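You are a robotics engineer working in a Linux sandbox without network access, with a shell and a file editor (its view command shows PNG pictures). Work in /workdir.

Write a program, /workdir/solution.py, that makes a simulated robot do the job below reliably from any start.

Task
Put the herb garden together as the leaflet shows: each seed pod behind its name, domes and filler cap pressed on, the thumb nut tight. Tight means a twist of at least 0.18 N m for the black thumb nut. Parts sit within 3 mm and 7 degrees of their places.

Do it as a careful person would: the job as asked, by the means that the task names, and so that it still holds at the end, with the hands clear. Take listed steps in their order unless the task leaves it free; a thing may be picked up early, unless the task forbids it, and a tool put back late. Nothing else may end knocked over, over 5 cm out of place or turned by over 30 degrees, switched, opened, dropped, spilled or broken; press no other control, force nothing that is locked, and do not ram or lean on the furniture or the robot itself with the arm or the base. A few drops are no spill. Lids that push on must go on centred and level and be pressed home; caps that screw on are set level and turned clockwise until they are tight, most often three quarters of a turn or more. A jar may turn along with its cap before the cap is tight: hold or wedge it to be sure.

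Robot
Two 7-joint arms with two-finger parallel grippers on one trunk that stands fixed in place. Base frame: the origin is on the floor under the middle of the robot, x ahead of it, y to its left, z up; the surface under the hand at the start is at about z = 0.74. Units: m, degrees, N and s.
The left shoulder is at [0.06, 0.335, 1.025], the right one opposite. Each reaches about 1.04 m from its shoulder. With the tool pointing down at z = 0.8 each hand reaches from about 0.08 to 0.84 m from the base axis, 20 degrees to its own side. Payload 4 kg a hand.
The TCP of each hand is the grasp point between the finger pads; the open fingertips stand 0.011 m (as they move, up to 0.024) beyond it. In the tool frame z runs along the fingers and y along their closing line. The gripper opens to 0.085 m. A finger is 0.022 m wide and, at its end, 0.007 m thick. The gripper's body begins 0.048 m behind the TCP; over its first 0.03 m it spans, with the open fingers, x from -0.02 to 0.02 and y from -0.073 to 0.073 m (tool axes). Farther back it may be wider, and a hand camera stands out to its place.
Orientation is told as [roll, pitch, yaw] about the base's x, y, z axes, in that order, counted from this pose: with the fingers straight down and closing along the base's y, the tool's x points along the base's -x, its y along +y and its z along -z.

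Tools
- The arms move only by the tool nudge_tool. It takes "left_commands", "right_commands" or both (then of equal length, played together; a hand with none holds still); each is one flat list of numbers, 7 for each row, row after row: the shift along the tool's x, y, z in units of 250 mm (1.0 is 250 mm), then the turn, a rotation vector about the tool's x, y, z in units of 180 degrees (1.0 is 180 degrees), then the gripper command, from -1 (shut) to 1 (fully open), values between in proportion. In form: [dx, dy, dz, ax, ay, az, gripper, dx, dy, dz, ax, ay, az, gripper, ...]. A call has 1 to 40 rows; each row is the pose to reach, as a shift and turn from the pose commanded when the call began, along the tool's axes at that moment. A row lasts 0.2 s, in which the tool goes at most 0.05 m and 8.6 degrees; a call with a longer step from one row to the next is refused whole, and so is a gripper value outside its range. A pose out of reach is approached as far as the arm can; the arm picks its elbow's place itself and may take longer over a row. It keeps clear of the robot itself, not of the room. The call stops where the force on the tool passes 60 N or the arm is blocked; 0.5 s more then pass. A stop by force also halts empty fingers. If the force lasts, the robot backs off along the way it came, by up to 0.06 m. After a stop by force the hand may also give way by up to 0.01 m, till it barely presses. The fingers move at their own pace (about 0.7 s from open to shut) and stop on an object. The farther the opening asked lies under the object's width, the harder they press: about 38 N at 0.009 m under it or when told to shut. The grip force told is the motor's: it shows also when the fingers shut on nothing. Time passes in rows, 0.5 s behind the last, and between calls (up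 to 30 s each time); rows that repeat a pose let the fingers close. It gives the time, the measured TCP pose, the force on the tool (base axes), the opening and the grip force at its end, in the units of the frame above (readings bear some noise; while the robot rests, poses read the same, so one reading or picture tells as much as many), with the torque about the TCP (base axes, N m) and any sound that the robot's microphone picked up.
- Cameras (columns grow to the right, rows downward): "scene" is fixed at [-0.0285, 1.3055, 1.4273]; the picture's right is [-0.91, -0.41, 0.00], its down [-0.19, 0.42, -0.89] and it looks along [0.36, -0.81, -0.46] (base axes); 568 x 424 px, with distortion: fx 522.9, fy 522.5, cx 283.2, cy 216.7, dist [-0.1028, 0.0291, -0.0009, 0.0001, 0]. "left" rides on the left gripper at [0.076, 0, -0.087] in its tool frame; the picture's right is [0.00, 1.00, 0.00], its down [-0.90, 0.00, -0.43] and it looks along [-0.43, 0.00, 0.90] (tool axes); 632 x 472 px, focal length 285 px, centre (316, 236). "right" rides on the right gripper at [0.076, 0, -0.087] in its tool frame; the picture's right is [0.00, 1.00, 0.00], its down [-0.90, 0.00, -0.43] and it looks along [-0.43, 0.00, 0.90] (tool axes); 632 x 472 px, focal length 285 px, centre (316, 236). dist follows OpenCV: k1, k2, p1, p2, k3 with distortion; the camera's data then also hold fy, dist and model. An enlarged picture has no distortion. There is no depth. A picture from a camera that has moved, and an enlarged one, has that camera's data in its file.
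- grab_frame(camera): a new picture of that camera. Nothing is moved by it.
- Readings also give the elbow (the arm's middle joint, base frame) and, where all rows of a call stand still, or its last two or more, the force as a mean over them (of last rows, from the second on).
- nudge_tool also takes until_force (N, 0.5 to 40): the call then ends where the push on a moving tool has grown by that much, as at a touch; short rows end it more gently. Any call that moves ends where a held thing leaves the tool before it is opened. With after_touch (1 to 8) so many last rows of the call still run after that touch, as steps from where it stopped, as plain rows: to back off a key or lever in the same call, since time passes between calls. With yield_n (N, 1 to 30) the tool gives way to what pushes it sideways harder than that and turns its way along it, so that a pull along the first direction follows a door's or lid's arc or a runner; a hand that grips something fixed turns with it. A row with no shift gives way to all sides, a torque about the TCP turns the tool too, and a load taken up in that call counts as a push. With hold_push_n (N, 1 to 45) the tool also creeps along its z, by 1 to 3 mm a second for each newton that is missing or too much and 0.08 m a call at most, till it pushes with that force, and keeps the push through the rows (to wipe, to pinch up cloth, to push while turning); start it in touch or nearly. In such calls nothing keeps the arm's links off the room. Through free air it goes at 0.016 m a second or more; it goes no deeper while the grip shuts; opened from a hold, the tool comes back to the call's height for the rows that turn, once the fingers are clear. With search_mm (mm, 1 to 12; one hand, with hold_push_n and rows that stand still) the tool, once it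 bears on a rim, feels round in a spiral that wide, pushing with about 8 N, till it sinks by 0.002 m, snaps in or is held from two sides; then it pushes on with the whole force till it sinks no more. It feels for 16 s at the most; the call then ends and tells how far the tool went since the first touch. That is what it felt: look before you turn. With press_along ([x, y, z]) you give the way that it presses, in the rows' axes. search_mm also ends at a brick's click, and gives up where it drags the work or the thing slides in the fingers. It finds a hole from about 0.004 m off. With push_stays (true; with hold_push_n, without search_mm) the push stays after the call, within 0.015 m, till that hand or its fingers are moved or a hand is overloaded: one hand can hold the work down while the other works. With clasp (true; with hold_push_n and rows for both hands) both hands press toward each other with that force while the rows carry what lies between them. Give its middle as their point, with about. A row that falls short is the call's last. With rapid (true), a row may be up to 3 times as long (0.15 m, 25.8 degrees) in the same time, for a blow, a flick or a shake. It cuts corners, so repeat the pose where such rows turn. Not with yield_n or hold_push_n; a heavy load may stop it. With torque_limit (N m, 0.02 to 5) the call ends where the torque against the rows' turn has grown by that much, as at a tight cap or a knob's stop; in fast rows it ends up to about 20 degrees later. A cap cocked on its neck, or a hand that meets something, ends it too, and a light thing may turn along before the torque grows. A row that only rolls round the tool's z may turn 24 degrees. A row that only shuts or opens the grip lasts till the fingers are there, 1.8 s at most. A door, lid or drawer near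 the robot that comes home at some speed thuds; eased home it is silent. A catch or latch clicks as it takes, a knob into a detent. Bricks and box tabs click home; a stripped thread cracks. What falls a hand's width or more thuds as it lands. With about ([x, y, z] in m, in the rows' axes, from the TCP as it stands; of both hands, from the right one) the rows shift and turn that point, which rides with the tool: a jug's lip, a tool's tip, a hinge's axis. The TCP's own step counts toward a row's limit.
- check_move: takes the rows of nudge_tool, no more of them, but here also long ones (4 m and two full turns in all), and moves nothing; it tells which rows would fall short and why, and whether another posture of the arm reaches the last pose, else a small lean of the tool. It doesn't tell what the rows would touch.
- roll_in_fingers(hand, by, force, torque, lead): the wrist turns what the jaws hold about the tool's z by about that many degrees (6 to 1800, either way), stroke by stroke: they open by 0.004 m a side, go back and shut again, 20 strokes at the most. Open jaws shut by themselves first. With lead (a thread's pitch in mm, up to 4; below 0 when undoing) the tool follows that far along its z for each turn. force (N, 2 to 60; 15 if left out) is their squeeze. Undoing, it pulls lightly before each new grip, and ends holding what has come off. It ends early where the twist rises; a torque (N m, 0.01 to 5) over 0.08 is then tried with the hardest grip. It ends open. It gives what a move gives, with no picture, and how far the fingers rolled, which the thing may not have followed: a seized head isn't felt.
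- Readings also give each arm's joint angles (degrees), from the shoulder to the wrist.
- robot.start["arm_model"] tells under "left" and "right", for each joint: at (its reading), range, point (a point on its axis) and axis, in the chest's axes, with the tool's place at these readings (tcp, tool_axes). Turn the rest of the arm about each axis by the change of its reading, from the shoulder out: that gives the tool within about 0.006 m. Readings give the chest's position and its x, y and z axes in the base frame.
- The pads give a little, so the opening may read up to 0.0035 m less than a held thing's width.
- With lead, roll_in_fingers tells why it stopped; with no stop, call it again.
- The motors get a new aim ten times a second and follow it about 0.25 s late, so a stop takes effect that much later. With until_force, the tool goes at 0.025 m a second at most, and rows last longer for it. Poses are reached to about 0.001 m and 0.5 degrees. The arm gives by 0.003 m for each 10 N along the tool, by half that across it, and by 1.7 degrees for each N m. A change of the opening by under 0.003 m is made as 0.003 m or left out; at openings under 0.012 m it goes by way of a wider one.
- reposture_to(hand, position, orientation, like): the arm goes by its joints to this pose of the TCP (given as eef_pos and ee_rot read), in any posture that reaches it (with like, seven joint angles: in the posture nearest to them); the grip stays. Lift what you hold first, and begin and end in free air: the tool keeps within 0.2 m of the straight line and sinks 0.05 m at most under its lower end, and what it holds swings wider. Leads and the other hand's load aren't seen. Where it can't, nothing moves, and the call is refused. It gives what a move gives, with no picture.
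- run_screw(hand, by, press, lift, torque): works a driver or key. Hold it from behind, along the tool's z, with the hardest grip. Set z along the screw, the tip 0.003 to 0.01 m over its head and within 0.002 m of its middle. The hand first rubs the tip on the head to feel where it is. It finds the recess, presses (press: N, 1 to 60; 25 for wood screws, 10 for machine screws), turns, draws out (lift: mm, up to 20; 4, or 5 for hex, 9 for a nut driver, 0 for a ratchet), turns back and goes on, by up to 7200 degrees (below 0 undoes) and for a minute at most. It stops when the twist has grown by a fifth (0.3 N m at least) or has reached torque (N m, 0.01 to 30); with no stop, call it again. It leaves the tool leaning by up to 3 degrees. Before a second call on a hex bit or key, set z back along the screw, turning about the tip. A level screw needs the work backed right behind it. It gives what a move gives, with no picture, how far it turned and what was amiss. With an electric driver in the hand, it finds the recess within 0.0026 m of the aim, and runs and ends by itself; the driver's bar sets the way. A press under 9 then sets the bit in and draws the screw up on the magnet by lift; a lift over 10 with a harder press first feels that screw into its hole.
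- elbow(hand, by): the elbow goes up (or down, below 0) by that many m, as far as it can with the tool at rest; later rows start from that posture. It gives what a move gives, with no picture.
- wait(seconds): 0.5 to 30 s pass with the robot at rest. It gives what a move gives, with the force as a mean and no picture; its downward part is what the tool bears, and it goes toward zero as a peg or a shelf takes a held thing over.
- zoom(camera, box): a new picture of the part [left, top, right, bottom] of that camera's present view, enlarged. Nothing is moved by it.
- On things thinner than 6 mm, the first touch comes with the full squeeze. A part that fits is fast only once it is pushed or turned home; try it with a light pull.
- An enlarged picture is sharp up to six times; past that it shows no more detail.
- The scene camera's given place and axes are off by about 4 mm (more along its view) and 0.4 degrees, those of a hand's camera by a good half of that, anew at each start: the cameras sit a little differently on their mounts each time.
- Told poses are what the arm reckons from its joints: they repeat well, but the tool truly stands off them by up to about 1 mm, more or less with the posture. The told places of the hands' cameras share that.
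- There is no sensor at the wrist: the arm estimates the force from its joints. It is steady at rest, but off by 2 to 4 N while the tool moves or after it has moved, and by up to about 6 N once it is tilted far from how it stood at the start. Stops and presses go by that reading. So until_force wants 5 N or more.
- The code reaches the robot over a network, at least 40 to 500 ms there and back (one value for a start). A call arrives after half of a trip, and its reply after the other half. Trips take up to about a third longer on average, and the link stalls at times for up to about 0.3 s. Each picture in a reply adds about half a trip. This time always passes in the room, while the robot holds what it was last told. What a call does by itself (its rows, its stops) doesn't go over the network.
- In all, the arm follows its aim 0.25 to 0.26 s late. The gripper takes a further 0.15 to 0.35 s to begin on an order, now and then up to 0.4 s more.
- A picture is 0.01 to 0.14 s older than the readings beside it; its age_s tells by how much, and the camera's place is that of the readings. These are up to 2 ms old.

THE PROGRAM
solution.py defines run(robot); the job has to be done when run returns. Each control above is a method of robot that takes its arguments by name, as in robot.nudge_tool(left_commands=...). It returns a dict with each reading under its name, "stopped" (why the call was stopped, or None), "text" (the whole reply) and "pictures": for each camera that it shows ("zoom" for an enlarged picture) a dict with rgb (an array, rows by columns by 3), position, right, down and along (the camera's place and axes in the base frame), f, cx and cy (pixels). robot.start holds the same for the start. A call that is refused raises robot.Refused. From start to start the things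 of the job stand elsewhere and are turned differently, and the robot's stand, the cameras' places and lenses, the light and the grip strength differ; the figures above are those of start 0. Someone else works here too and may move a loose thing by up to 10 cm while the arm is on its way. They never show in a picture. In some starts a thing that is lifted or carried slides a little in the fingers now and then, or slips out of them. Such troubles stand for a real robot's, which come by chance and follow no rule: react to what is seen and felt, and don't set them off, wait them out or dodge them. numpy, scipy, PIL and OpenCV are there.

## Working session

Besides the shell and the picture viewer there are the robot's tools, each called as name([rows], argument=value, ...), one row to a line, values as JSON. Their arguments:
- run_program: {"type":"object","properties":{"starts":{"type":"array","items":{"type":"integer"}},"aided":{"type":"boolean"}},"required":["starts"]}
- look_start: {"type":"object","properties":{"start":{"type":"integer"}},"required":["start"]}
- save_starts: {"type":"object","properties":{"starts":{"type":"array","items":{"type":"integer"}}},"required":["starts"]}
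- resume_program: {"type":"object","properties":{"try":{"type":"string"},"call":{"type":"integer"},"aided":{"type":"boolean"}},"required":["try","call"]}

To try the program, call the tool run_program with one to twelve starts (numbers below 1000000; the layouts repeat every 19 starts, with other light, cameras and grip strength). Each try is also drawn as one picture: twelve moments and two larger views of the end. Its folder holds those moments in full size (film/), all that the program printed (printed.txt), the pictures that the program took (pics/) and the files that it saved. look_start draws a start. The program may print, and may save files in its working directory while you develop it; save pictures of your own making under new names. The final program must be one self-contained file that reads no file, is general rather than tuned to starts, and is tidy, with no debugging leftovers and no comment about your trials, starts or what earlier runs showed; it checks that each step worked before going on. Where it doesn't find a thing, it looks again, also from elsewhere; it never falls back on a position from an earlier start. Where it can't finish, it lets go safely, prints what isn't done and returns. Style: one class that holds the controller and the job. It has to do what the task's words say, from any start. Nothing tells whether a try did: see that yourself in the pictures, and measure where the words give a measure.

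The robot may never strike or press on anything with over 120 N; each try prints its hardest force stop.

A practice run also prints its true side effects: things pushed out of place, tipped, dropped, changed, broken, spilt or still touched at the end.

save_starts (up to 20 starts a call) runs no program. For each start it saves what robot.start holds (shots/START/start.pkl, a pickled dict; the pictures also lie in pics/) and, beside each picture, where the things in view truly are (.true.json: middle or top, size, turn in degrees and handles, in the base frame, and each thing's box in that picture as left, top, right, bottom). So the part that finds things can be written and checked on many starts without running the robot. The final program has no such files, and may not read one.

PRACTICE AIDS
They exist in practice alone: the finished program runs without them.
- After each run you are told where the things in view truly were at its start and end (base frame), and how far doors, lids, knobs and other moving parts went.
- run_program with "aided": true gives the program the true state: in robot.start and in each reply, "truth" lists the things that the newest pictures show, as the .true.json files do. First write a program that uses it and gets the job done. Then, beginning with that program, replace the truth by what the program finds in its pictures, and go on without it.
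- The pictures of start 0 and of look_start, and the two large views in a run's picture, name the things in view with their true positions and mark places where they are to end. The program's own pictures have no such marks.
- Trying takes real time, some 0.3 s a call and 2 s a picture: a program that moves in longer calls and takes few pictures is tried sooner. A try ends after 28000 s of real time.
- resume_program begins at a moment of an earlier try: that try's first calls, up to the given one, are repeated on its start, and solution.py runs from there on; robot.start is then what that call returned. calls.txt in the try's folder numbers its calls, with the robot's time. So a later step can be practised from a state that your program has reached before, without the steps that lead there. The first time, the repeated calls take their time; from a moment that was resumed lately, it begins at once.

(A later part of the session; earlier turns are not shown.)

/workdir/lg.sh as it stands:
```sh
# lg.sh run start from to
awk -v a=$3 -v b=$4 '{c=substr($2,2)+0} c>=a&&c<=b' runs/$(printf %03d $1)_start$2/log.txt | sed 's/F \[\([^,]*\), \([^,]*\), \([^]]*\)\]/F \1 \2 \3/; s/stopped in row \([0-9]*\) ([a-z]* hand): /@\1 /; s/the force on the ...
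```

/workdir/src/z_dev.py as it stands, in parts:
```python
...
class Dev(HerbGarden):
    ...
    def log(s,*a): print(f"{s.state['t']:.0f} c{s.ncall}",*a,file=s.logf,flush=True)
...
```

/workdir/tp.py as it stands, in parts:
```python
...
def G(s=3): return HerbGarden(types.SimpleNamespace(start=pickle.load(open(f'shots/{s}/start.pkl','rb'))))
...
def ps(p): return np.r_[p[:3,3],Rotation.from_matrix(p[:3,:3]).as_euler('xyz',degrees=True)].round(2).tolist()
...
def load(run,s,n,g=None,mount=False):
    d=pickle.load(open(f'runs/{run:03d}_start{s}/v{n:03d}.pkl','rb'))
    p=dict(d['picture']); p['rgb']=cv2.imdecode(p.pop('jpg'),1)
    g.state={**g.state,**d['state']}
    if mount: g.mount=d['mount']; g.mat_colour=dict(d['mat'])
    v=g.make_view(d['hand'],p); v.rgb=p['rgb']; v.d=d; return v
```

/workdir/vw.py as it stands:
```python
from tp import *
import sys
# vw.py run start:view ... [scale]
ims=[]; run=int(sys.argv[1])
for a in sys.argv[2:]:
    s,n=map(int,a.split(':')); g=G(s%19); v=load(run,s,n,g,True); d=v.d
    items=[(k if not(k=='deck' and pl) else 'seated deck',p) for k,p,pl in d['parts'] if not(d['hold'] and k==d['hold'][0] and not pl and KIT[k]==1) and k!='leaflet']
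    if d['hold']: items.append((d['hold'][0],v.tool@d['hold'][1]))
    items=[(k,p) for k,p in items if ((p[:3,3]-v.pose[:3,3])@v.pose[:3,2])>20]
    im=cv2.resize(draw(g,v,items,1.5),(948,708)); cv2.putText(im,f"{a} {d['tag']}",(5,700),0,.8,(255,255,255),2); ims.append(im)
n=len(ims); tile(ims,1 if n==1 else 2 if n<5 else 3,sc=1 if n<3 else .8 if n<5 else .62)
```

run_program(starts=[20,27,30,34,36,37,21,23,25,26,32,35], aided=true)

```text
start 20: the program ran to its end; ended at 2145 s after 1191 calls; force stops 0; side effects: none; picture: runs/015_start20/film.png
truly, at the start (base frame, m): herb trough middle [0.679, 0.087, 0.776], turned 101.0 degrees; grey planter deck middle [0.443, 0.103, 0.755], turned -79.0 degrees; net basket middle [0.407, -0.395, 0.768], turned -133.0 degrees; green basil pod middle [0.501, -0.119, 0.767], turned -121.0 degrees; net basket middle [0.581, -0.168, 0.768], turned 86.0 degrees; purple chive pod middle [0.54, -0.233, 0.767], turned -106.0 degrees; net basket middle [0.387, -0.13, 0.768], turned -160.0 degrees; yellow dill pod middle [0.605, -0.244, 0.767], turned -117.0 degrees; net basket middle [0.769, -0.181, 0.768], turned 32.0 degrees; red thyme pod middle [0.455, -0.214, 0.767], turned 149.0 degrees; orange dipstick middle [0.38, 0.358, 0.775], turned 119.0 degrees; lamp post middle [0.67, 0.345, 0.836], turned -90.0 degrees; white lamp hood middle [0.623, 0.526, 0.75], turned -8.0 degrees; clear dome middle [0.41, -0.302, 0.758], turned -90.0 degrees; clear dome middle [0.497, -0.344, 0.758], turned -140.0 degrees; clear dome middle [0.593, -0.317, 0.758], turned -103.0 degrees
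truly, at the end (base frame, m): herb trough middle [0.488, 0.089, 0.776], turned 101.0 degrees; grey planter deck middle [0.506, 0.094, 0.819], turned 101.0 degrees; net basket middle [0.407, -0.395, 0.768], turned -133.0 degrees; green basil pod middle [0.66, -0.001, 0.767], turned -107.0 degrees; net basket middle [0.581, -0.168, 0.768], turned 86.0 degrees; purple chive pod middle [0.5, -0.141, 0.767], turned -61.0 degrees; net basket middle [0.397, -0.111, 0.768], turned 161.0 degrees; yellow dill pod middle [0.398, -0.06, 0.767], turned -161.0 degrees; net basket middle [0.769, -0.181, 0.768], turned 32.0 degrees; red thyme pod middle [0.459, -0.221, 0.767], turned 150.0 degrees; orange dipstick middle [0.6, 0.041, 0.776], turned 120.0 degrees; lamp post middle [0.406, -0.217, 0.796], turned -179.0 degrees; white lamp hood middle [0.407, -0.303, 0.796], turned -1.0 degrees; clear dome middle [0.639, 0.1, 0.758], turned -45.0 degrees; clear dome middle [0.399, -0.28, 0.758], turned 161.0 degrees; clear dome middle [0.593, -0.317, 0.758], turned -103.0 degrees
basket: the deck is not where it was
basket: the deck is not where it was
basket: the deck is not where it was
basket: the deck is not where it was
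basket: the deck is not where it was
basket: the deck is not where it was
basket: the deck is not where it was
basket: the deck is not where it was
basil: the deck is not where it was
basil: the deck is not where it was
chive: the deck is not where it was
chive: the deck is not where it was
dill: the deck is not where it was
dill: the deck is not where it was
thyme: the deck is not where it was
thyme: the deck is not where it was
dome: the deck is not where it was
dome: the deck is not where it was
dome: the deck is not where it was
dome: the deck is not where it was
dome: the deck is not where it was
dome: the deck is not where it was
dome: the deck is not where it was
dome: the deck is not where it was
cap: the deck is not where it was
cap: the deck is not where it was
dipstick: the deck is not where it was
dipstick: the dipstick cannot be brought to its place as it is held
post: the trough is not where it was
post: the trough is not where it was
nut: the hood is not where it was
nut: the hood is not where it was

start 27: the program ran to its end; ended at 817 s after 390 calls; force stops 0; side effects: none; picture: runs/015_start27/film.png
truly, at the start (base frame, m): herb trough middle [0.549, -0.045, 0.776], turned -90.0 degrees; grey planter deck middle [0.386, -0.084, 0.755], turned -92.0 degrees; net basket middle [0.399, -0.29, 0.768], turned 170.0 degrees; green basil pod middle [0.469, -0.278, 0.767], turned -108.0 degrees; net basket middle [0.754, -0.094, 0.768], turned -47.0 degrees; purple chive pod middle [0.373, -0.36, 0.767], turned -59.0 degrees; net basket middle [0.598, -0.275, 0.768], turned 97.0 degrees; yellow dill pod middle [0.733, -0.37, 0.767], turned -129.0 degrees; net basket middle [0.682, -0.187, 0.768], turned -105.0 degrees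; red thyme pod middle [0.529, -0.312, 0.767], turned 72.0 degrees; orange dipstick middle [0.686, 0.273, 0.775], turned 71.0 degrees; lamp post middle [0.62, 0.195, 0.836], turned -90.0 degrees; white lamp hood middle [0.474, 0.304, 0.75], turned -178.0 degrees; clear dome middle [0.44, -0.537, 0.758], turned -80.0 degrees; clear dome middle [0.444, -0.438, 0.758], turned 48.0 degrees; clear dome middle [0.549, -0.437, 0.758], turned -115.0 degrees
truly, at the end (base frame, m): herb trough middle [0.539, -0.044, 0.776], turned -94.0 degrees; grey planter deck middle [0.521, -0.042, 0.819], turned -94.0 degrees; net basket middle [0.52, 0.074, 0.798], turned -164.0 degrees; green basil pod middle [0.521, 0.075, 0.813], turned -68.0 degrees; net basket middle [0.504, -0.158, 0.798], turned 17.0 degrees; purple chive pod middle [0.517, 0.01, 0.813], turned -3.0 degrees; net basket middle [0.517, 0.009, 0.798], turned 140.0 degrees; yellow dill pod middle [0.509, -0.091, 0.813], turned -82.0 degrees; net basket middle [0.509, -0.091, 0.798], turned -68.0 degrees; red thyme pod middle [0.505, -0.158, 0.813], turned 112.0 degrees; orange dipstick middle [0.563, 0.038, 0.795], turned 52.0 degrees; lamp post middle [0.598, -0.048, 0.861], turned -94.0 degrees; white lamp hood middle [0.55, -0.041, 0.929], turned -98.0 degrees; clear dome middle [0.52, 0.074, 0.837], turned -23.0 degrees; clear dome middle [0.517, 0.009, 0.837], turned 111.0 degrees; clear dome middle [0.509, -0.091, 0.837], turned -70.0 degrees
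basket: the basket slipped out of the fingers

start 30: the program ran to its end; ended at 673 s after 349 calls; force stops 0; side effects: none; picture: runs/015_start30/film.png
truly, at the start (base frame, m): herb trough middle [0.506, -0.083, 0.776], turned -93.0 degrees; grey planter deck middle [0.332, -0.072, 0.755], turned -92.0 degrees; net basket middle [0.316, -0.345, 0.768], turned 28.0 degrees; green basil pod middle [0.401, -0.375, 0.767], turned -67.0 degrees; net basket middle [0.47, -0.307, 0.768], turned -123.0 degrees; purple chive pod middle [0.383, -0.311, 0.767], turned 164.0 degrees; net basket middle [0.688, -0.092, 0.768], turned -62.0 degrees; yellow dill pod middle [0.711, -0.404, 0.767], turned 33.0 degrees; net basket middle [0.691, -0.253, 0.768], turned 105.0 degrees; red thyme pod middle [0.306, -0.41, 0.767], turned 8.0 degrees; orange dipstick middle [0.447, 0.228, 0.775], turned -19.0 degrees; lamp post middle [0.57, 0.145, 0.836], turned -90.0 degrees; white lamp hood middle [0.368, 0.373, 0.75], turned 9.0 degrees; clear dome middle [0.349, -0.577, 0.758], turned -92.0 degrees; clear dome middle [0.385, -0.446, 0.758], turned 4.0 degrees; clear dome middle [0.487, -0.498, 0.758], turned -90.0 degrees
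truly, at the end (base frame, m): herb trough middle [0.502, -0.084, 0.776], turned -93.0 degrees; grey planter deck middle [0.485, -0.082, 0.819], turned -93.0 degrees; net basket middle [0.483, 0.033, 0.798], turned 70.0 degrees; green basil pod middle [0.484, 0.033, 0.813], turned -26.0 degrees; net basket middle [0.479, -0.032, 0.798], turned -96.0 degrees; purple chive pod middle [0.478, -0.031, 0.813], turned -169.0 degrees; net basket middle [0.474, -0.133, 0.798], turned -50.0 degrees; yellow dill pod middle [0.475, -0.133, 0.813], turned 76.0 degrees; net basket middle [0.47, -0.197, 0.798], turned 115.0 degrees; red thyme pod middle [0.471, -0.197, 0.813], turned 45.0 degrees; orange dipstick middle [0.526, -0.002, 0.795], turned 22.0 degrees; lamp post middle [0.561, -0.088, 0.861], turned -93.0 degrees; white lamp hood middle [0.513, -0.082, 0.929], turned -97.0 degrees; clear dome middle [0.483, 0.033, 0.837], turned -6.0 degrees; clear dome middle [0.479, -0.032, 0.837], turned 60.0 degrees; clear dome middle [0.474, -0.133, 0.837], turned -48.0 degrees

start 34: the program ran to its end; ended at 814 s after 414 calls; force stops 0; side effects: none; picture: runs/015_start34/film.png
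truly, at the start (base frame, m): herb trough middle [0.61, -0.018, 0.776], turned -91.0 degrees; grey planter deck middle [0.421, -0.061, 0.755], turned -88.0 degrees; net basket middle [0.423, -0.295, 0.768], turned -72.0 degrees; green basil pod middle [0.568, -0.334, 0.767], turned -80.0 degrees; net basket middle [0.532, -0.539, 0.768], turned 32.0 degrees; purple chive pod middle [0.518, -0.297, 0.767], turned -97.0 degrees; net basket middle [0.644, -0.277, 0.768], turned -170.0 degrees; yellow dill pod middle [0.668, -0.383, 0.767], turned 25.0 degrees; net basket middle [0.833, -0.347, 0.768], turned -141.0 degrees; red thyme pod middle [0.575, -0.265, 0.767], turned -82.0 degrees; orange dipstick middle [0.722, 0.047, 0.775], turned 13.0 degrees; lamp post middle [0.67, 0.195, 0.836], turned -90.0 degrees; white lamp hood middle [0.512, 0.362, 0.75], turned -176.0 degrees; clear dome middle [0.407, -0.44, 0.758], turned -83.0 degrees; clear dome middle [0.517, -0.414, 0.758], turned -87.0 degrees; clear dome middle [0.593, -0.443, 0.758], turned -81.0 degrees
truly, at the end (base frame, m): herb trough middle [0.585, -0.01, 0.776], turned -88.0 degrees; grey planter deck middle [0.567, -0.01, 0.819], turned -88.0 degrees; net basket middle [0.557, 0.106, 0.798], turned -43.0 degrees; green basil pod middle [0.557, 0.107, 0.813], turned -33.0 degrees; net basket middle [0.558, 0.04, 0.798], turned 95.0 degrees; purple chive pod middle [0.558, 0.04, 0.813], turned -64.0 degrees; net basket middle [0.56, -0.06, 0.798], turned 147.0 degrees; yellow dill pod middle [0.56, -0.06, 0.813], turned 60.0 degrees; net basket middle [0.562, -0.125, 0.798], turned -60.0 degrees; red thyme pod middle [0.562, -0.126, 0.813], turned -62.0 degrees; orange dipstick middle [0.601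, 0.073, 0.795], turned 164.0 degrees; lamp post middle [0.644, -0.008, 0.861], turned -88.0 degrees; white lamp hood middle [0.596, -0.009, 0.928], turned -88.0 degrees; clear dome middle [0.557, 0.106, 0.837], turned -22.0 degrees; clear dome middle [0.558, 0.04, 0.837], turned -27.0 degrees; clear dome middle [0.56, -0.06, 0.837], turned -33.0 degrees
nut: no hand can bring the nut to its place
nut: no hand can bring the nut to its place

start 36: the program ran to its end; ended at 766 s after 393 calls; force stops 0; side effects: none; picture: runs/015_start36/film.png
truly, at the start (base frame, m): herb trough middle [0.595, 0.0, 0.776], turned 90.0 degrees; grey planter deck middle [0.368, -0.005, 0.755], turned -92.0 degrees; net basket middle [0.362, -0.241, 0.768], turned 101.0 degrees; green basil pod middle [0.459, -0.253, 0.767], turned -95.0 degrees; net basket middle [0.534, -0.242, 0.768], turned -20.0 degrees; purple chive pod middle [0.384, -0.326, 0.767], turned -64.0 degrees; net basket middle [0.771, -0.171, 0.768], turned -149.0 degrees; yellow dill pod middle [0.682, -0.296, 0.767], turned -99.0 degrees; net basket middle [0.742, -0.438, 0.768], turned -91.0 degrees; red thyme pod middle [0.438, -0.337, 0.767], turned 22.0 degrees; orange dipstick middle [0.418, 0.201, 0.775], turned 119.0 degrees; lamp post middle [0.62, 0.245, 0.836], turned -90.0 degrees; white lamp hood middle [0.508, 0.421, 0.75], turned 44.0 degrees; clear dome middle [0.361, -0.401, 0.758], turned 24.0 degrees; clear dome middle [0.509, -0.337, 0.758], turned -94.0 degrees; clear dome middle [0.603, -0.322, 0.758], turned -100.0 degrees
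truly, at the end (base frame, m): herb trough middle [0.569, -0.017, 0.776], turned 89.0 degrees; grey planter deck middle [0.588, -0.017, 0.819], turned 89.0 degrees; net basket middle [0.595, -0.133, 0.798], turned 100.0 degrees; green basil pod middle [0.596, -0.132, 0.813], turned -81.0 degrees; net basket middle [0.596, -0.068, 0.798], turned 9.0 degrees; purple chive pod middle [0.596, -0.068, 0.813], turned 10.0 degrees; net basket middle [0.598, 0.097, 0.798], turned -105.0 degrees; yellow dill pod middle [0.597, 0.032, 0.813], turned -70.0 degrees; net basket middle [0.598, 0.032, 0.798], turned -46.0 degrees; red thyme pod middle [0.597, 0.097, 0.813], turned 74.0 degrees; orange dipstick middle [0.551, -0.1, 0.795], turned 74.0 degrees; lamp post middle [0.51, -0.015, 0.861], turned -91.0 degrees; white lamp hood middle [0.558, -0.018, 0.929], turned 86.0 degrees; clear dome middle [0.595, -0.133, 0.837], turned 53.0 degrees; clear dome middle [0.596, -0.068, 0.837], turned -64.0 degrees; clear dome middle [0.598, 0.032, 0.837], turned -55.0 degrees
dome: the right hand was stopped: stopped in row 2 (right hand): the held thing left the tool; the commanded pose is now the measured one
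cap: the right hand was stopped: stopped in row 2 (right hand): the held thing left the tool; the commanded pose is now the measured one

start 37: the program ran to its end; ended at 862 s after 436 calls; force stops 0; side effects: none; picture: runs/015_start37/film.png
truly, at the start (base frame, m): herb trough middle [0.678, -0.027, 0.776], turned 7.0 degrees; grey planter deck middle [0.422, -0.021, 0.755], turned 92.0 degrees; net basket middle [0.394, -0.507, 0.768], turned -56.0 degrees; green basil pod middle [0.665, -0.219, 0.767], turned -177.0 degrees; net basket middle [0.491, -0.251, 0.768], turned 74.0 degrees; purple chive pod middle [0.39, -0.264, 0.767], turned -74.0 degrees; net basket middle [0.593, -0.203, 0.768], turned 168.0 degrees; yellow dill pod middle [0.811, -0.188, 0.767], turned -66.0 degrees; net basket middle [0.72, -0.509, 0.768], turned 55.0 degrees; red thyme pod middle [0.569, -0.318, 0.767], turned -96.0 degrees; orange dipstick middle [0.583, 0.119, 0.775], turned 64.0 degrees; lamp post middle [0.67, 0.245, 0.836], turned -90.0 degrees; white lamp hood middle [0.625, 0.446, 0.75], turned 13.0 degrees; clear dome middle [0.4, -0.347, 0.758], turned -82.0 degrees; clear dome middle [0.473, -0.464, 0.758], turned -99.0 degrees; clear dome middle [0.592, -0.458, 0.758], turned -58.0 degrees
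truly, at the end (base frame, m): herb trough middle [0.562, -0.041, 0.776], turned 7.0 degrees; grey planter deck middle [0.562, -0.033, 0.826], turned 5.0 degrees; net basket middle [0.447, -0.05, 0.804], turned 5.0 degrees; green basil pod middle [0.447, -0.053, 0.819], turned -158.0 degrees; net basket middle [0.512, -0.042, 0.804], turned 107.0 degrees; purple chive pod middle [0.512, -0.045, 0.819], turned -42.0 degrees; net basket middle [0.611, -0.033, 0.804], turned -171.0 degrees; yellow dill pod middle [0.611, -0.035, 0.819], turned -57.0 degrees; net basket middle [0.677, -0.027, 0.804], turned 90.0 degrees; red thyme pod middle [0.677, -0.029, 0.819], turned -74.0 degrees; orange dipstick middle [0.48, 0.099, 0.776], turned 34.0 degrees; lamp post middle [0.426, -0.251, 0.796], turned -87.0 degrees; white lamp hood middle [0.433, -0.337, 0.796], turned 3.0 degrees; clear dome middle [0.447, -0.055, 0.843], turned -47.0 degrees; clear dome middle [0.512, -0.048, 0.843], turned -55.0 degrees; clear dome middle [0.612, -0.038, 0.843], turned -25.0 degrees
dipstick: the deck is not where it was
dipstick: the deck is not where it was
post: the post did not go into its place
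post: the trough is not where it was
nut: the hood is not where it was
in nudge
    raise self.Setback(f'the {hold.part.kind} slipped out of the fingers')
<run_path>.HerbGarden.Setback: the nut slipped out of the fingers

start 21: the program ran to its end; ended at 825 s after 428 calls; force stops 0; side effects: none; picture: runs/015_start21/film.png
truly, at the start (base frame, m): herb trough middle [0.714, -0.075, 0.776], turned 167.0 degrees; grey planter deck middle [0.452, -0.009, 0.755], turned -91.0 degrees; net basket middle [0.617, -0.264, 0.768], turned -113.0 degrees; green basil pod middle [0.607, -0.388, 0.767], turned 23.0 degrees; net basket middle [0.721, -0.277, 0.768], turned -160.0 degrees; purple chive pod middle [0.413, -0.375, 0.767], turned -106.0 degrees; net basket middle [0.796, -0.312, 0.768], turned -11.0 degrees; yellow dill pod middle [0.747, -0.374, 0.767], turned -81.0 degrees; net basket middle [0.401, -0.289, 0.768], turned -74.0 degrees; red thyme pod middle [0.529, -0.281, 0.767], turned 136.0 degrees; orange dipstick middle [0.714, 0.093, 0.775], turned -123.0 degrees; lamp post middle [0.67, 0.195, 0.836], turned -90.0 degrees; white lamp hood middle [0.566, 0.359, 0.75], turned -156.0 degrees; clear dome middle [0.41, -0.464, 0.758], turned -56.0 degrees; clear dome middle [0.503, -0.474, 0.758], turned -123.0 degrees; clear dome middle [0.535, -0.368, 0.758], turned -72.0 degrees
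truly, at the end (base frame, m): herb trough middle [0.539, -0.03, 0.776], turned 168.0 degrees; grey planter deck middle [0.543, -0.012, 0.819], turned 168.0 degrees; net basket middle [0.594, -0.014, 0.798], turned -81.0 degrees; green basil pod middle [0.658, -0.027, 0.813], turned 55.0 degrees; net basket middle [0.496, 0.007, 0.798], turned -127.0 degrees; purple chive pod middle [0.594, -0.014, 0.813], turned -73.0 degrees; net basket middle [0.431, 0.022, 0.798], turned -10.0 degrees; yellow dill pod middle [0.496, 0.007, 0.813], turned -48.0 degrees; net basket middle [0.658, -0.028, 0.798], turned -58.0 degrees; red thyme pod middle [0.43, 0.022, 0.813], turned 170.0 degrees; orange dipstick middle [0.616, -0.064, 0.795], turned -71.0 degrees; lamp post middle [0.527, -0.087, 0.861], turned -102.0 degrees; white lamp hood middle [0.54, -0.041, 0.929], turned 164.0 degrees; clear dome middle [0.658, -0.028, 0.837], turned -10.0 degrees; clear dome middle [0.594, -0.014, 0.837], turned -75.0 degrees; clear dome middle [0.496, 0.007, 0.837], turned -42.0 degrees
dome: the right hand was stopped: stopped in row 2 (right hand): the held thing left the tool; the commanded pose is now the measured one
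cap: the deck is not where it was
cap: the left hand was stopped: stopped in row 1 (left hand): the held thing left the tool; the commanded pose is now the measured one

start 23: the program ran to its end; ended at 878 s after 371 calls; force stops 0; side effects: none; picture: runs/015_start23/film.png
truly, at the start (base frame, m): herb trough middle [0.674, 0.126, 0.776], turned -86.0 degrees; grey planter deck middle [0.498, 0.095, 0.755], turned -88.0 degrees; net basket middle [0.584, -0.431, 0.768], turned 98.0 degrees; green basil pod middle [0.657, -0.201, 0.767], turned -79.0 degrees; net basket middle [0.869, 0.051, 0.768], turned -89.0 degrees; purple chive pod middle [0.439, -0.18, 0.767], turned 58.0 degrees; net basket middle [0.815, -0.075, 0.768], turned -158.0 degrees; yellow dill pod middle [0.728, -0.223, 0.767], turned 175.0 degrees; net basket middle [0.628, -0.119, 0.768], turned -128.0 degrees; red thyme pod middle [0.491, -0.138, 0.767], turned -96.0 degrees; orange dipstick middle [0.812, 0.144, 0.775], turned -173.0 degrees; lamp post middle [0.72, 0.345, 0.836], turned -90.0 degrees; white lamp hood middle [0.659, 0.509, 0.75], turned -155.0 degrees; clear dome middle [0.473, -0.323, 0.758], turned -74.0 degrees; clear dome middle [0.568, -0.272, 0.758], turned -90.0 degrees; clear dome middle [0.646, -0.293, 0.758], turned -19.0 degrees
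truly, at the end (base frame, m): herb trough middle [0.542, 0.081, 0.776], turned -85.0 degrees; grey planter deck middle [0.525, 0.079, 0.819], turned -85.0 degrees; net basket middle [0.507, 0.193, 0.798], turned 162.0 degrees; green basil pod middle [0.506, 0.194, 0.813], turned -44.0 degrees; purple chive pod middle [0.512, 0.127, 0.813], turned 101.0 degrees; net basket middle [0.52, 0.028, 0.798], turned -109.0 degrees; yellow dill pod middle [0.521, 0.029, 0.813], turned -153.0 degrees; net basket middle [0.512, 0.127, 0.798], turned -116.0 degrees; orange dipstick middle [0.554, 0.164, 0.795], turned 72.0 degrees; lamp post middle [0.6, 0.086, 0.861], turned -85.0 degrees; white lamp hood middle [0.553, 0.085, 0.929], turned -89.0 degrees; clear dome middle [0.507, 0.193, 0.837], turned -25.0 degrees; clear dome middle [0.512, 0.127, 0.837], turned -38.0 degrees; clear dome middle [0.52, 0.028, 0.837], turned 33.0 degrees; clear dome middle [0.527, -0.038, 0.837], turned -47.0 degrees; blue filler cap middle [0.565, -0.001, 0.814], turned 150.0 degrees

start 25: the program ran to its end; ended at 462 s after 199 calls; force stops 0; side effects: herb basket is still touched; picture: runs/015_start25/film.png
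truly, at the start (base frame, m): herb trough middle [0.65, -0.098, 0.776], turned 95.0 degrees; grey planter deck middle [0.469, -0.082, 0.755], turned -91.0 degrees; net basket middle [0.451, -0.364, 0.768], turned -112.0 degrees; green basil pod middle [0.659, -0.358, 0.767], turned -80.0 degrees; net basket middle [0.531, -0.351, 0.768], turned -29.0 degrees; purple chive pod middle [0.431, -0.445, 0.767], turned -107.0 degrees; net basket middle [0.853, -0.579, 0.768], turned -72.0 degrees; yellow dill pod middle [0.726, -0.402, 0.767], turned -67.0 degrees; net basket middle [0.771, -0.33, 0.768], turned -68.0 degrees; red thyme pod middle [0.527, -0.434, 0.767], turned -113.0 degrees; orange dipstick middle [0.514, 0.243, 0.775], turned -173.0 degrees; lamp post middle [0.72, 0.145, 0.836], turned -90.0 degrees; white lamp hood middle [0.645, 0.354, 0.75], turned -177.0 degrees; clear dome middle [0.448, -0.545, 0.758], turned -79.0 degrees; clear dome middle [0.551, -0.55, 0.758], turned -146.0 degrees; clear dome middle [0.643, -0.452, 0.758], turned 27.0 degrees
truly, at the end (base frame, m): herb trough middle [0.551, -0.073, 0.776], turned 94.0 degrees; grey planter deck middle [0.568, -0.071, 0.819], turned 94.0 degrees; net basket middle [0.461, 0.138, 0.768], turned -104.0 degrees; green basil pod middle [0.659, -0.358, 0.767], turned -80.0 degrees; net basket middle [0.531, -0.351, 0.768], turned -29.0 degrees; purple chive pod middle [0.431, -0.445, 0.767], turned -107.0 degrees; net basket middle [0.853, -0.579, 0.768], turned -72.0 degrees; yellow dill pod middle [0.726, -0.402, 0.767], turned -67.0 degrees; net basket middle [0.771, -0.33, 0.768], turned -68.0 degrees; red thyme pod middle [0.527, -0.434, 0.767], turned -113.0 degrees; orange dipstick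 middle [0.514, 0.243, 0.775], turned -173.0 degrees; lamp post middle [0.72, 0.145, 0.836], turned -90.0 degrees; white lamp hood middle [0.645, 0.354, 0.75], turned -177.0 degrees; clear dome middle [0.448, -0.545, 0.758], turned -79.0 degrees; clear dome middle [0.551, -0.55, 0.758], turned -146.0 degrees; clear dome middle [0.643, -0.452, 0.758], turned 27.0 degrees
basket: the deck is not where it was
basket: the deck is not where it was
basket: the deck is not where it was
, in insert
    raise self.Setback(f'the {place.kind} did not go into its place')
<run_path>.HerbGarden.Setback: the basket did not go into its place

start 26: the program ran to its end; ended at 800 s after 358 calls; force stops 0; side effects: none; picture: runs/015_start26/film.png
truly, at the start (base frame, m): herb trough middle [0.711, -0.078, 0.776], turned 4.0 degrees; grey planter deck middle [0.463, 0.027, 0.755], turned -91.0 degrees; net basket middle [0.456, -0.234, 0.768], turned 153.0 degrees; green basil pod middle [0.557, -0.348, 0.767], turned -123.0 degrees; net basket middle [0.452, -0.489, 0.768], turned -7.0 degrees; purple chive pod middle [0.418, -0.307, 0.767], turned 138.0 degrees; net basket middle [0.586, -0.243, 0.768], turned 112.0 degrees; yellow dill pod middle [0.656, -0.233, 0.767], turned -116.0 degrees; net basket middle [0.757, -0.403, 0.768], turned -104.0 degrees; red thyme pod middle [0.488, -0.347, 0.767], turned -154.0 degrees; orange dipstick middle [0.609, 0.205, 0.775], turned 157.0 degrees; lamp post middle [0.67, 0.245, 0.836], turned -90.0 degrees; white lamp hood middle [0.516, 0.464, 0.75], turned 16.0 degrees; clear dome middle [0.391, -0.405, 0.758], turned -79.0 degrees; clear dome middle [0.507, -0.415, 0.758], turned -84.0 degrees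; clear dome middle [0.597, -0.435, 0.758], turned -77.0 degrees
truly, at the end (base frame, m): herb trough middle [0.565, -0.053, 0.776], turned 0.0 degrees; grey planter deck middle [0.566, -0.071, 0.819], turned 0.0 degrees; net basket middle [0.516, -0.079, 0.798], turned 172.0 degrees; green basil pod middle [0.452, -0.08, 0.813], turned -93.0 degrees; net basket middle [0.451, -0.08, 0.798], turned 39.0 degrees; purple chive pod middle [0.517, -0.079, 0.813], turned -173.0 degrees; net basket middle [0.618, -0.079, 0.798], turned 128.0 degrees; yellow dill pod middle [0.619, -0.079, 0.813], turned -102.0 degrees; net basket middle [0.682, -0.078, 0.798], turned -77.0 degrees; red thyme pod middle [0.682, -0.078, 0.813], turned -127.0 degrees; orange dipstick middle [0.483, -0.035, 0.795], turned 82.0 degrees; lamp post middle [0.565, 0.005, 0.861], turned -90.0 degrees; white lamp hood middle [0.562, -0.043, 0.929], turned -3.0 degrees; clear dome middle [0.451, -0.08, 0.837], turned -33.0 degrees; clear dome middle [0.516, -0.079, 0.837], turned -37.0 degrees; clear dome middle [0.618, -0.079, 0.837], turned -47.0 degrees

start 32: the program ran to its end; ended at 1065 s after 590 calls; force stops 0; side effects: none; picture: runs/015_start32/film.png
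truly, at the start (base frame, m): herb trough middle [0.635, -0.007, 0.776], turned -84.0 degrees; grey planter deck middle [0.449, -0.082, 0.755], turned 83.0 degrees; net basket middle [0.439, -0.503, 0.768], turned -141.0 degrees; green basil pod middle [0.575, -0.292, 0.767], turned -127.0 degrees; net basket middle [0.556, -0.497, 0.768], turned 110.0 degrees; purple chive pod middle [0.385, -0.299, 0.767], turned -63.0 degrees; net basket middle [0.872, -0.335, 0.768], turned -51.0 degrees; yellow dill pod middle [0.736, -0.292, 0.767], turned 69.0 degrees; net basket middle [0.762, -0.489, 0.768], turned -165.0 degrees; red thyme pod middle [0.631, -0.309, 0.767], turned -72.0 degrees; orange dipstick middle [0.779, -0.085, 0.775], turned 175.0 degrees; lamp post middle [0.67, 0.245, 0.836], turned -90.0 degrees; white lamp hood middle [0.542, 0.482, 0.75], turned -172.0 degrees; clear dome middle [0.475, -0.326, 0.758], turned -158.0 degrees; clear dome middle [0.444, -0.414, 0.758], turned -90.0 degrees; clear dome middle [0.579, -0.405, 0.758], turned 100.0 degrees
truly, at the end (base frame, m): herb trough middle [0.582, 0.018, 0.776], turned -84.0 degrees; grey planter deck middle [0.565, 0.016, 0.819], turned -84.0 degrees; net basket middle [0.545, 0.13, 0.798], turned -76.0 degrees; green basil pod middle [0.545, 0.131, 0.813], turned -90.0 degrees; net basket middle [0.552, 0.065, 0.798], turned 160.0 degrees; purple chive pod middle [0.551, 0.065, 0.813], turned -27.0 degrees; net basket middle [0.568, -0.1, 0.798], turned 14.0 degrees; yellow dill pod middle [0.562, -0.035, 0.813], turned 104.0 degrees; net basket middle [0.562, -0.035, 0.798], turned -99.0 degrees; orange dipstick middle [0.592, 0.102, 0.795], turned 166.0 degrees; lamp post middle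 [0.641, 0.024, 0.861], turned -84.0 degrees; white lamp hood middle [0.593, 0.023, 0.929], turned -89.0 degrees; clear dome middle [0.475, -0.326, 0.758], turned -158.0 degrees; clear dome middle [0.444, -0.414, 0.758], turned -90.0 degrees; clear dome middle [0.579, -0.405, 0.758], turned 100.0 degrees; clear dome middle [0.72, -0.371, 0.758], turned -119.0 degrees
dome: no dome was found
dome: no dome was found
dome: no dome was found
dome: no dome was found
dome: no dome was found
dome: no dome was found
dome: no dome was found
dome: no dome was found

start 35: the program ran to its end; ended at 959 s after 510 calls; force stops 0; side effects: none; picture: runs/015_start35/film.png
truly, at the start (base frame, m): herb trough middle [0.694, 0.051, 0.776], turned -176.0 degrees; grey planter deck middle [0.44, 0.015, 0.755], turned -85.0 degrees; net basket middle [0.569, -0.123, 0.768], turned 137.0 degrees; green basil pod middle [0.642, -0.209, 0.767], turned -104.0 degrees; net basket middle [0.528, -0.205, 0.768], turned -105.0 degrees; purple chive pod middle [0.454, -0.293, 0.767], turned -92.0 degrees; net basket middle [0.401, -0.196, 0.768], turned 17.0 degrees; yellow dill pod middle [0.698, -0.176, 0.767], turned -95.0 degrees; net basket middle [0.73, -0.092, 0.768], turned 165.0 degrees; red thyme pod middle [0.506, -0.272, 0.767], turned -104.0 degrees; orange dipstick middle [0.365, 0.354, 0.775], turned -92.0 degrees; lamp post middle [0.67, 0.295, 0.836], turned -90.0 degrees; white lamp hood middle [0.577, 0.499, 0.75], turned -34.0 degrees; clear dome middle [0.481, -0.456, 0.758], turned 92.0 degrees; clear dome middle [0.446, -0.364, 0.758], turned -104.0 degrees; clear dome middle [0.532, -0.345, 0.758], turned -102.0 degrees
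truly, at the end (base frame, m): herb trough middle [0.518, 0.015, 0.776], turned -175.0 degrees; grey planter deck middle [0.517, 0.033, 0.819], turned -175.0 degrees; net basket middle [0.467, 0.037, 0.798], turned 157.0 degrees; green basil pod middle [0.633, 0.052, 0.813], turned -83.0 degrees; net basket middle [0.567, 0.046, 0.798], turned -129.0 degrees; purple chive pod middle [0.568, 0.046, 0.813], turned -78.0 degrees; net basket middle [0.633, 0.052, 0.798], turned 57.0 degrees; yellow dill pod middle [0.467, 0.036, 0.813], turned -74.0 degrees; net basket middle [0.401, 0.03, 0.798], turned -174.0 degrees; red thyme pod middle [0.401, 0.03, 0.813], turned -69.0 degrees; orange dipstick middle [0.604, 0.005, 0.795], turned -139.0 degrees; lamp post middle [0.524, -0.043, 0.861], turned -85.0 degrees; white lamp hood middle [0.523, 0.005, 0.929], turned -179.0 degrees; clear dome middle [0.481, -0.456, 0.758], turned 92.0 degrees; clear dome middle [0.446, -0.364, 0.758], turned -104.0 degrees; clear dome middle [0.532, -0.345, 0.758], turned -102.0 degrees
dome: the dome is no longer where it was
dome: the dome is no longer where it was
dome: the dome is no longer where it was
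dome: the dome is no longer where it was
dome: the dome is no longer where it was
dome: the dome is no longer where it was
dome: the dome is no longer where it was
dome: the dome is no longer where it was
```

```bash
cd /workdir; sh lg.sh 15 20 36 62 140; echo; sh lg.sh 15 25 42 60 140 | grep -v "^c[0-9]*   \. "
```

```text
c36 view 16 left pick
c36 locate (deck np.True_ 443.0 103.4 740.0 0.0 -0.0 -79.0 err0.0 0.4 0.0 yaw-79.0 tilt0)
c37   . l 4  442.7 103.9 801.6 0.1 0.1 11.1 F -0.7 -0.1 0.9 g 30.0 0.0  
c38 view 17 left pick
c38 locate (deck np.True_ 442.9 103.5 740.0 0.0 0.0 -79.0 err-0.1 0.5 0.0 yaw-79.0 tilt0)
c39   . l 7 uf: 6 443.1 102.3 775.3 0.1 0.2 11.1 F -0.3 -0.5 1.0 g 30.0 0.1  
c40   . l 1  443.6 102.1 775.5 0.1 0.2 11.1 F 0.0 0.1 0.2 g 13.9 45.5  
c41   . l 26  625.4 84.1 982.1 0.0 0.4 168.1 F -0.8 0.1 -2.2 g 13.9 45.3  
c42   . l 3  651.1 81.6 998.2 0.1 0.3 -169.2 F -0.8 0.1 -3.1 g 13.9 45.5  
c43 view 18 left aim
c43 locate_held (0.4 0.3 35.1 -179.6 0.0 -89.9 err0.8 0.4 0.1 yaw101.0 tilt0)
c43 locate_base (trough 697.9 90.4 740.0 -0.0 0.0 100.6 err0.7 -0.0 0.0 yaw101.0 tilt0)
c44   . l 6  698.2 91.1 862.8 0.1 0.3 -169.3 F -0.7 -0.1 -1.4 g 13.9 45.4  
c45   . l 1  697.4 89.9 855.7 0.0 0.9 -169.3 F 0.9 1.0 -1.7 g 13.9 45.9  
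c46   . l 5 uf: 6 696.9 90.6 839.6 0.1 0.3 -169.3 F 0.1 -0.5 1.5 g 13.9 45.6 @5 TOUCH
c47   . l 22  490.8 91.8 840.7 0.3 0.9 -169.1 F 6.4 0.3 -0.3 g 13.9 45.4  
c47 draw_near 
c48   . l 1  490.3 91.7 840.8 0.4 0.8 -169.1 F 0.6 -0.4 0.0 g 22.1 0.0  
c49   . l 2  487.7 90.6 885.3 0.2 0.2 -169.1 F 1.1 -1.1 -2.3 g 22.3 0.1  
c50 view 19 left inspect
c50 inspect (deck err-18.1 -3.6 0.0 yaw101.0 tilt0)
c50 install deck ================
c50 plan_pick (basket (left 165 0 63 0.1))
c51   . l 7  386.0 -129.5 849.5 -0.3 -0.2 164.9 F 1.2 -0.5 0.2 g 62.8 0.0  
c52 view 20 left pick
c52 locate (basket np.True_ 387.3 -129.3 740.0 -0.0 0.0 0.0 err0.3 0.7 -0.0 yaw-160.0 tilt0)
c53   . l 3  387.7 -129.7 822.5 0.2 0.2 165.0 F 0.0 -0.6 0.4 g 62.8 0.0  
c54 view 21 left pick
c54 locate (basket np.True_ 387.2 -129.7 740.0 0.0 0.0 0.0 err0.2 0.3 -0.0 yaw-160.0 tilt0)
c55   . l 5 uf: 6 387.1 -128.6 805.4 -0.1 -0.3 165.0 F 0.8 -0.6 2.4 g 62.8 0.1  
c56   . l 1  387.0 -128.8 806.1 -0.1 -0.2 165.0 F 0.9 -0.5 2.5 g 46.8 17.4  
c57   . l 11  466.4 -18.2 894.2 -0.2 -0.1 175.3 F -0.1 -0.2 0.5 g 46.8 17.1  
c58 view 22 left aim
c58 locate_held (0.5 0.6 66.3 179.9 -0.1 -15.0 err0.8 0.4 -0.1 yaw-150.0 tilt0)
c58 locate_base RAISED Setback(the deck is not where it was)
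c58 aim RAISED Setback(the deck is not where it was)
c58 insert RAISED Setback(the deck is not where it was)
c58 install RAISED Setback(the deck is not where it was)
c59   . l 8  350.9 -127.5 892.2 0.2 0.0 165.4 F -0.6 -0.5 0.4 g 46.8 16.3  
c60 view 23 left aim
c60 locate_held (0.7 0.2 66.5 179.9 -0.2 -15.0 err0.6 0.0 -0.3 yaw-160.0 tilt0)
c61   . l 8  399.9 -140.0 842.5 -0.2 0.2 164.8 F -0.2 -0.7 0.2 g 46.8 16.7  
c62   . l 1  399.3 -139.6 834.0 -0.2 0.2 164.8 F -0.4 -0.7 0.3 g 46.8 16.4  

c42 view 19 left survey
c45 view 20 right survey
c47 view 21 right survey
c49 view 22 right survey
c51 view 23 right survey
c51 survey ((deck 468.3 -82.0 740.0 0.0 0.0 -91.2) (trough 667.1 -96.6 740.0 -0.0 -0.0 94.6) (leaflet 842.1 152.4 740.0 0.0 0.0 -94.0) (hood
c51 plan_pick (deck (right 90 0 30 5.3))
c54 view 24 right pick
c54 locate (deck np.True_ 468.1 -82.2 740.0 0.0 0.0 -91.1 err-0.9 -0.2 0.0 yaw-91.0 tilt0)
c56 view 25 right pick
c56 locate (deck np.True_ 468.2 -82.5 740.0 0.0 0.0 -91.1 err-0.8 -0.5 0.0 yaw-91.0 tilt0)
```

```bash
cd /workdir && for s in 20 21 23 25 26 27 30 32 34 35 36 37; do echo "== $s"; grep -B6 "inspect ('deck'" runs/015_start$s/log.txt | grep -v "view\|draw_near" | sed 's/Tz.*g \([0-9.]*\) .*/g \1/; s/, / /g' | tr -d "'[]{}" | cut -d' ' -f2- | awk 'NR==1||NR==4' | cut -c1-110; grep -A1 "c[0-9]* insert" runs/015_start$s/log.txt | head -0; done; grep -B12 "inspect ('deck'" runs/015_start37/log.txt | tr -d "'[]{}," | cut -c1-170
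```

```text
== 20
c46 insert  (60s)
c49   . l 2  487.7 90.6 885.3 0.2 0.2 -169.1 F 1.1 -1.1 -2.3 g 22.3
== 21
c45 insert  (47s)
c48   . r 2  538.9 -8.3 887.3 0.2 -7.7 77.3 F 0.8 1.6 -1.1 g 22.4
== 23
c47 insert  (106s)
c50   . l 2  514.0 75.8 884.0 0.3 -2.1 -176.0 F -0.2 0.1 0.0 g 22.3
== 25
c66 insert  (101s)
c69   . r 2  559.6 -67.7 882.5 1.0 -0.4 -175.3 F -0.8 0.1 -1.4 g 22.4
== 26
c48 insert  (143s)
c51   . r 2  559.2 -67.6 878.0 0.3 -0.3 -89.0 F -1.9 0.3 -0.4 g 22.4
== 27
c47 insert  (160s)
c50   . r 2  511.9 -38.7 877.2 -0.2 0.4 175.5 F -0.8 -0.5 -0.8 g 22.4
== 30
c46 insert  (38s)
c49   . r 2  479.8 -83.5 882.6 -0.2 0.4 176.7 F 1.5 0.6 -1.6 g 22.6
== 32
c65 insert  (42s)
c68   . r 2  558.6 20.6 882.9 0.1 0.3 -173.7 F 1.3 0.3 -0.1 g 22.4
== 34
c46 insert  (39s)
c49   . r 2  560.7 -8.0 883.4 0.2 0.1 179.1 F -1.2 -2.1 0.4 g 22.4
== 35
c63 insert  (36s)
c66   . l 2  513.0 29.3 883.0 -0.1 -0.2 94.2 F -0.3 -1.3 0.5 g 22.4
== 36
c45 insert  (58s)
c48   . r 2  583.6 -19.5 883.4 0.0 0.0 179.5 F 1.1 -0.4 -0.6 g 22.4
== 37
c46 insert  (49s)
c49   . r 2  561.2 -55.9 888.3 0.0 -0.1 97.2 F -0.7 -0.9 0.5 g 22.4
95 c43 locate_held (-0.1 -1.0 36.6 -179.9 0.0 -90.0 err0.8 0.4 -0.3 yaw8.0 tilt0) (0s)
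95 c43 locate_base (trough 681.5 -44.9 740.0 0.0 -0.0 7.2 err1.2 0.4 0.0 yaw7.0 tilt0) (0s)
95 c43 aim  (23s)
97 c44   . r 6  680.7 -45.9 864.4 0.0 0.2 97.0 F -1.1 -1.5 -0.9 Tz -0.14 g 14.0 38.1 q7 -97.8  
99 c45   . r 1  680.9 -44.9 855.2 0.1 0.3 97.5 F -0.9 -0.9 -0.8 Tz -0.18 g 14.0 38.8 q7 -97.3  
101 c46   . r 5 until_force: 6 680.5 -46.0 843.5 0.1 -0.4 97.1 F -0.5 -1.1 0.1 Tz -0.12 g 14.0 38.4 q7 -96.2 stopped in row 5 (right hand): the force on the tool changed 
101 c46 insert  (49s)
104 c47   . r 13  564.4 -56.5 844.6 -0.6 -0.2 96.8 F 9.4 -1.1 -0.8 Tz -0.25 g 14.0 38.9 q7 -92.3  
104 c47 draw_near  (23s)
106 c48   . r 1  563.0 -56.2 844.4 -0.4 -0.2 96.8 F 1.5 0.0 1.1 Tz 0.02 g 22.4 0.0 q7 -92.4  
107 c49   . r 2  561.2 -55.9 888.3 0.0 -0.1 97.2 F -0.7 -0.9 0.5 Tz -0.03 g 22.4 0.0 q7 -93.7  
107 c50 view 19 right inspect
107 c50 inspect (deck err-1.5 1.1 0.0 yaw6.0 tilt0) (8s)
```

```bash
cd /workdir && cat > t9.py <<'E'
from tp import *
import re,glob
for s in (20,21,23,25,26,27,30,32,34,35,36,37):
    L=open(f'runs/015_start{s}/log.txt').read().split('\n')
    i=[k for k,l in enumerate(L) if "inspect ('deck'" in l][0]
    n=int(L[i-1].split()[3]); g=G(s%19); v=load(15,s,n,g,True); d=v.d
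    mv=[l for l in L[i-14:i] if '  . ' in l]
    pos=[re.findall(r'\[([^\]]*)\]',l) for l in mv]
    T={t['name']:t for t in d['state']['truth']}
    t=T['grey planter deck']; tr=T.get('herb trough')
    k=[j for j,l in enumerate(mv) if 'until_force' in l][-1]
    a,b=[np.array(eval(pos[j][0])) for j in(k,k+1)]
    P=[p for kk,p,_ in d['parts'] if kk=='deck'][0]
    print(s,'z',a[2],'drag',(b-a)[:2].round(),'F',pos[k+1][2],'| deck',t['centre'],t['yaw'],t['tilt'],'tr',tr and (tr['centre'],tr['yaw']),'est',ps(P)[:2],ps(P)[5],'search' if any('search' in l for l in mv) else '')
E
python t9.py; python vw.py 15 37:19 37:22 20:19 27:19
```

```text
20 z 839.6 drag [-206.    1.] F 6.4, 0.3, -0.3 | deck [0.506, 0.094, 0.819] 101.0 0 tr ([0.488, 0.089, 0.776], 101.0) est [487.95, 90.37] 100.58 
21 z 841.7 drag [-176.   46.] F 5.8, -2.1, -1.1 | deck [0.542, -0.011, 0.819] 168.0 0 tr ([0.539, -0.03, 0.776], 168.0) est [538.11, -8.0] 167.37 
23 z 839.5 drag [-136.  -46.] F 6.8, 1.9, 0.1 | deck [0.52, 0.079, 0.819] -86.0 0 tr ([0.54, 0.081, 0.776], -86.0) est [515.36, 75.55] -86.2 search
25 z 839.1 drag [-105.   26.] F 5.0, -5.2, -1.2 | deck [0.568, -0.071, 0.819] 94.0 0 tr ([0.551, -0.073, 0.776], 94.0) est [557.3, -66.84] 94.59 search
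26 z 838.5 drag [-145.   29.] F 7.7, -3.3, 4.0 | deck [0.564, -0.071, 0.819] 0.0 0 tr ([0.565, -0.053, 0.776], 0.0) est [561.68, -65.82] 4.26 search
27 z 838.7 drag [-8.  5.] F 8.2, -6.6, 8.2 | deck [0.52, -0.042, 0.819] -94.0 0 tr ([0.539, -0.045, 0.776], -94.0) est [519.42, -33.63] -90.42 search
30 z 839.6 drag [-5. -1.] F 9.1, 0.6, -0.4 | deck [0.483, -0.083, 0.819] -93.0 0 tr ([0.502, -0.084, 0.776], -93.0) est [478.86, -82.14] -93.06 
32 z 840.6 drag [-54.  24.] F 7.4, -4.5, 3.4 | deck [0.563, 0.017, 0.819] -84.0 0 tr ([0.583, 0.018, 0.776], -84.0) est [556.75, 20.94] -83.85 
34 z 840.3 drag [-25.   6.] F 6.9, -4.1, 1.4 | deck [0.566, -0.011, 0.819] -91.0 0 tr ([0.585, -0.013, 0.776], -91.0) est [560.99, -8.56] -90.86 
35 z 839.4 drag [-177.  -37.] F 7.0, 2.4, 5.1 | deck [0.516, 0.033, 0.819] -175.0 0 tr ([0.518, 0.015, 0.776], -175.0) est [513.76, 29.4] -176.03 
36 z 840.1 drag [-27. -18.] F 6.1, 3.9, 1.6 | deck [0.586, -0.018, 0.819] 89.0 0 tr ([0.569, -0.017, 0.776], 89.0) est [582.71, -19.98] 89.29 
37 z 843.5 drag [-116.  -10.] F 9.4, -1.1, -0.8 | deck [0.563, -0.056, 0.819] 6.0 0 tr ([0.562, -0.038, 0.776], 6.0) est [561.49, -54.94] 7.24 
```

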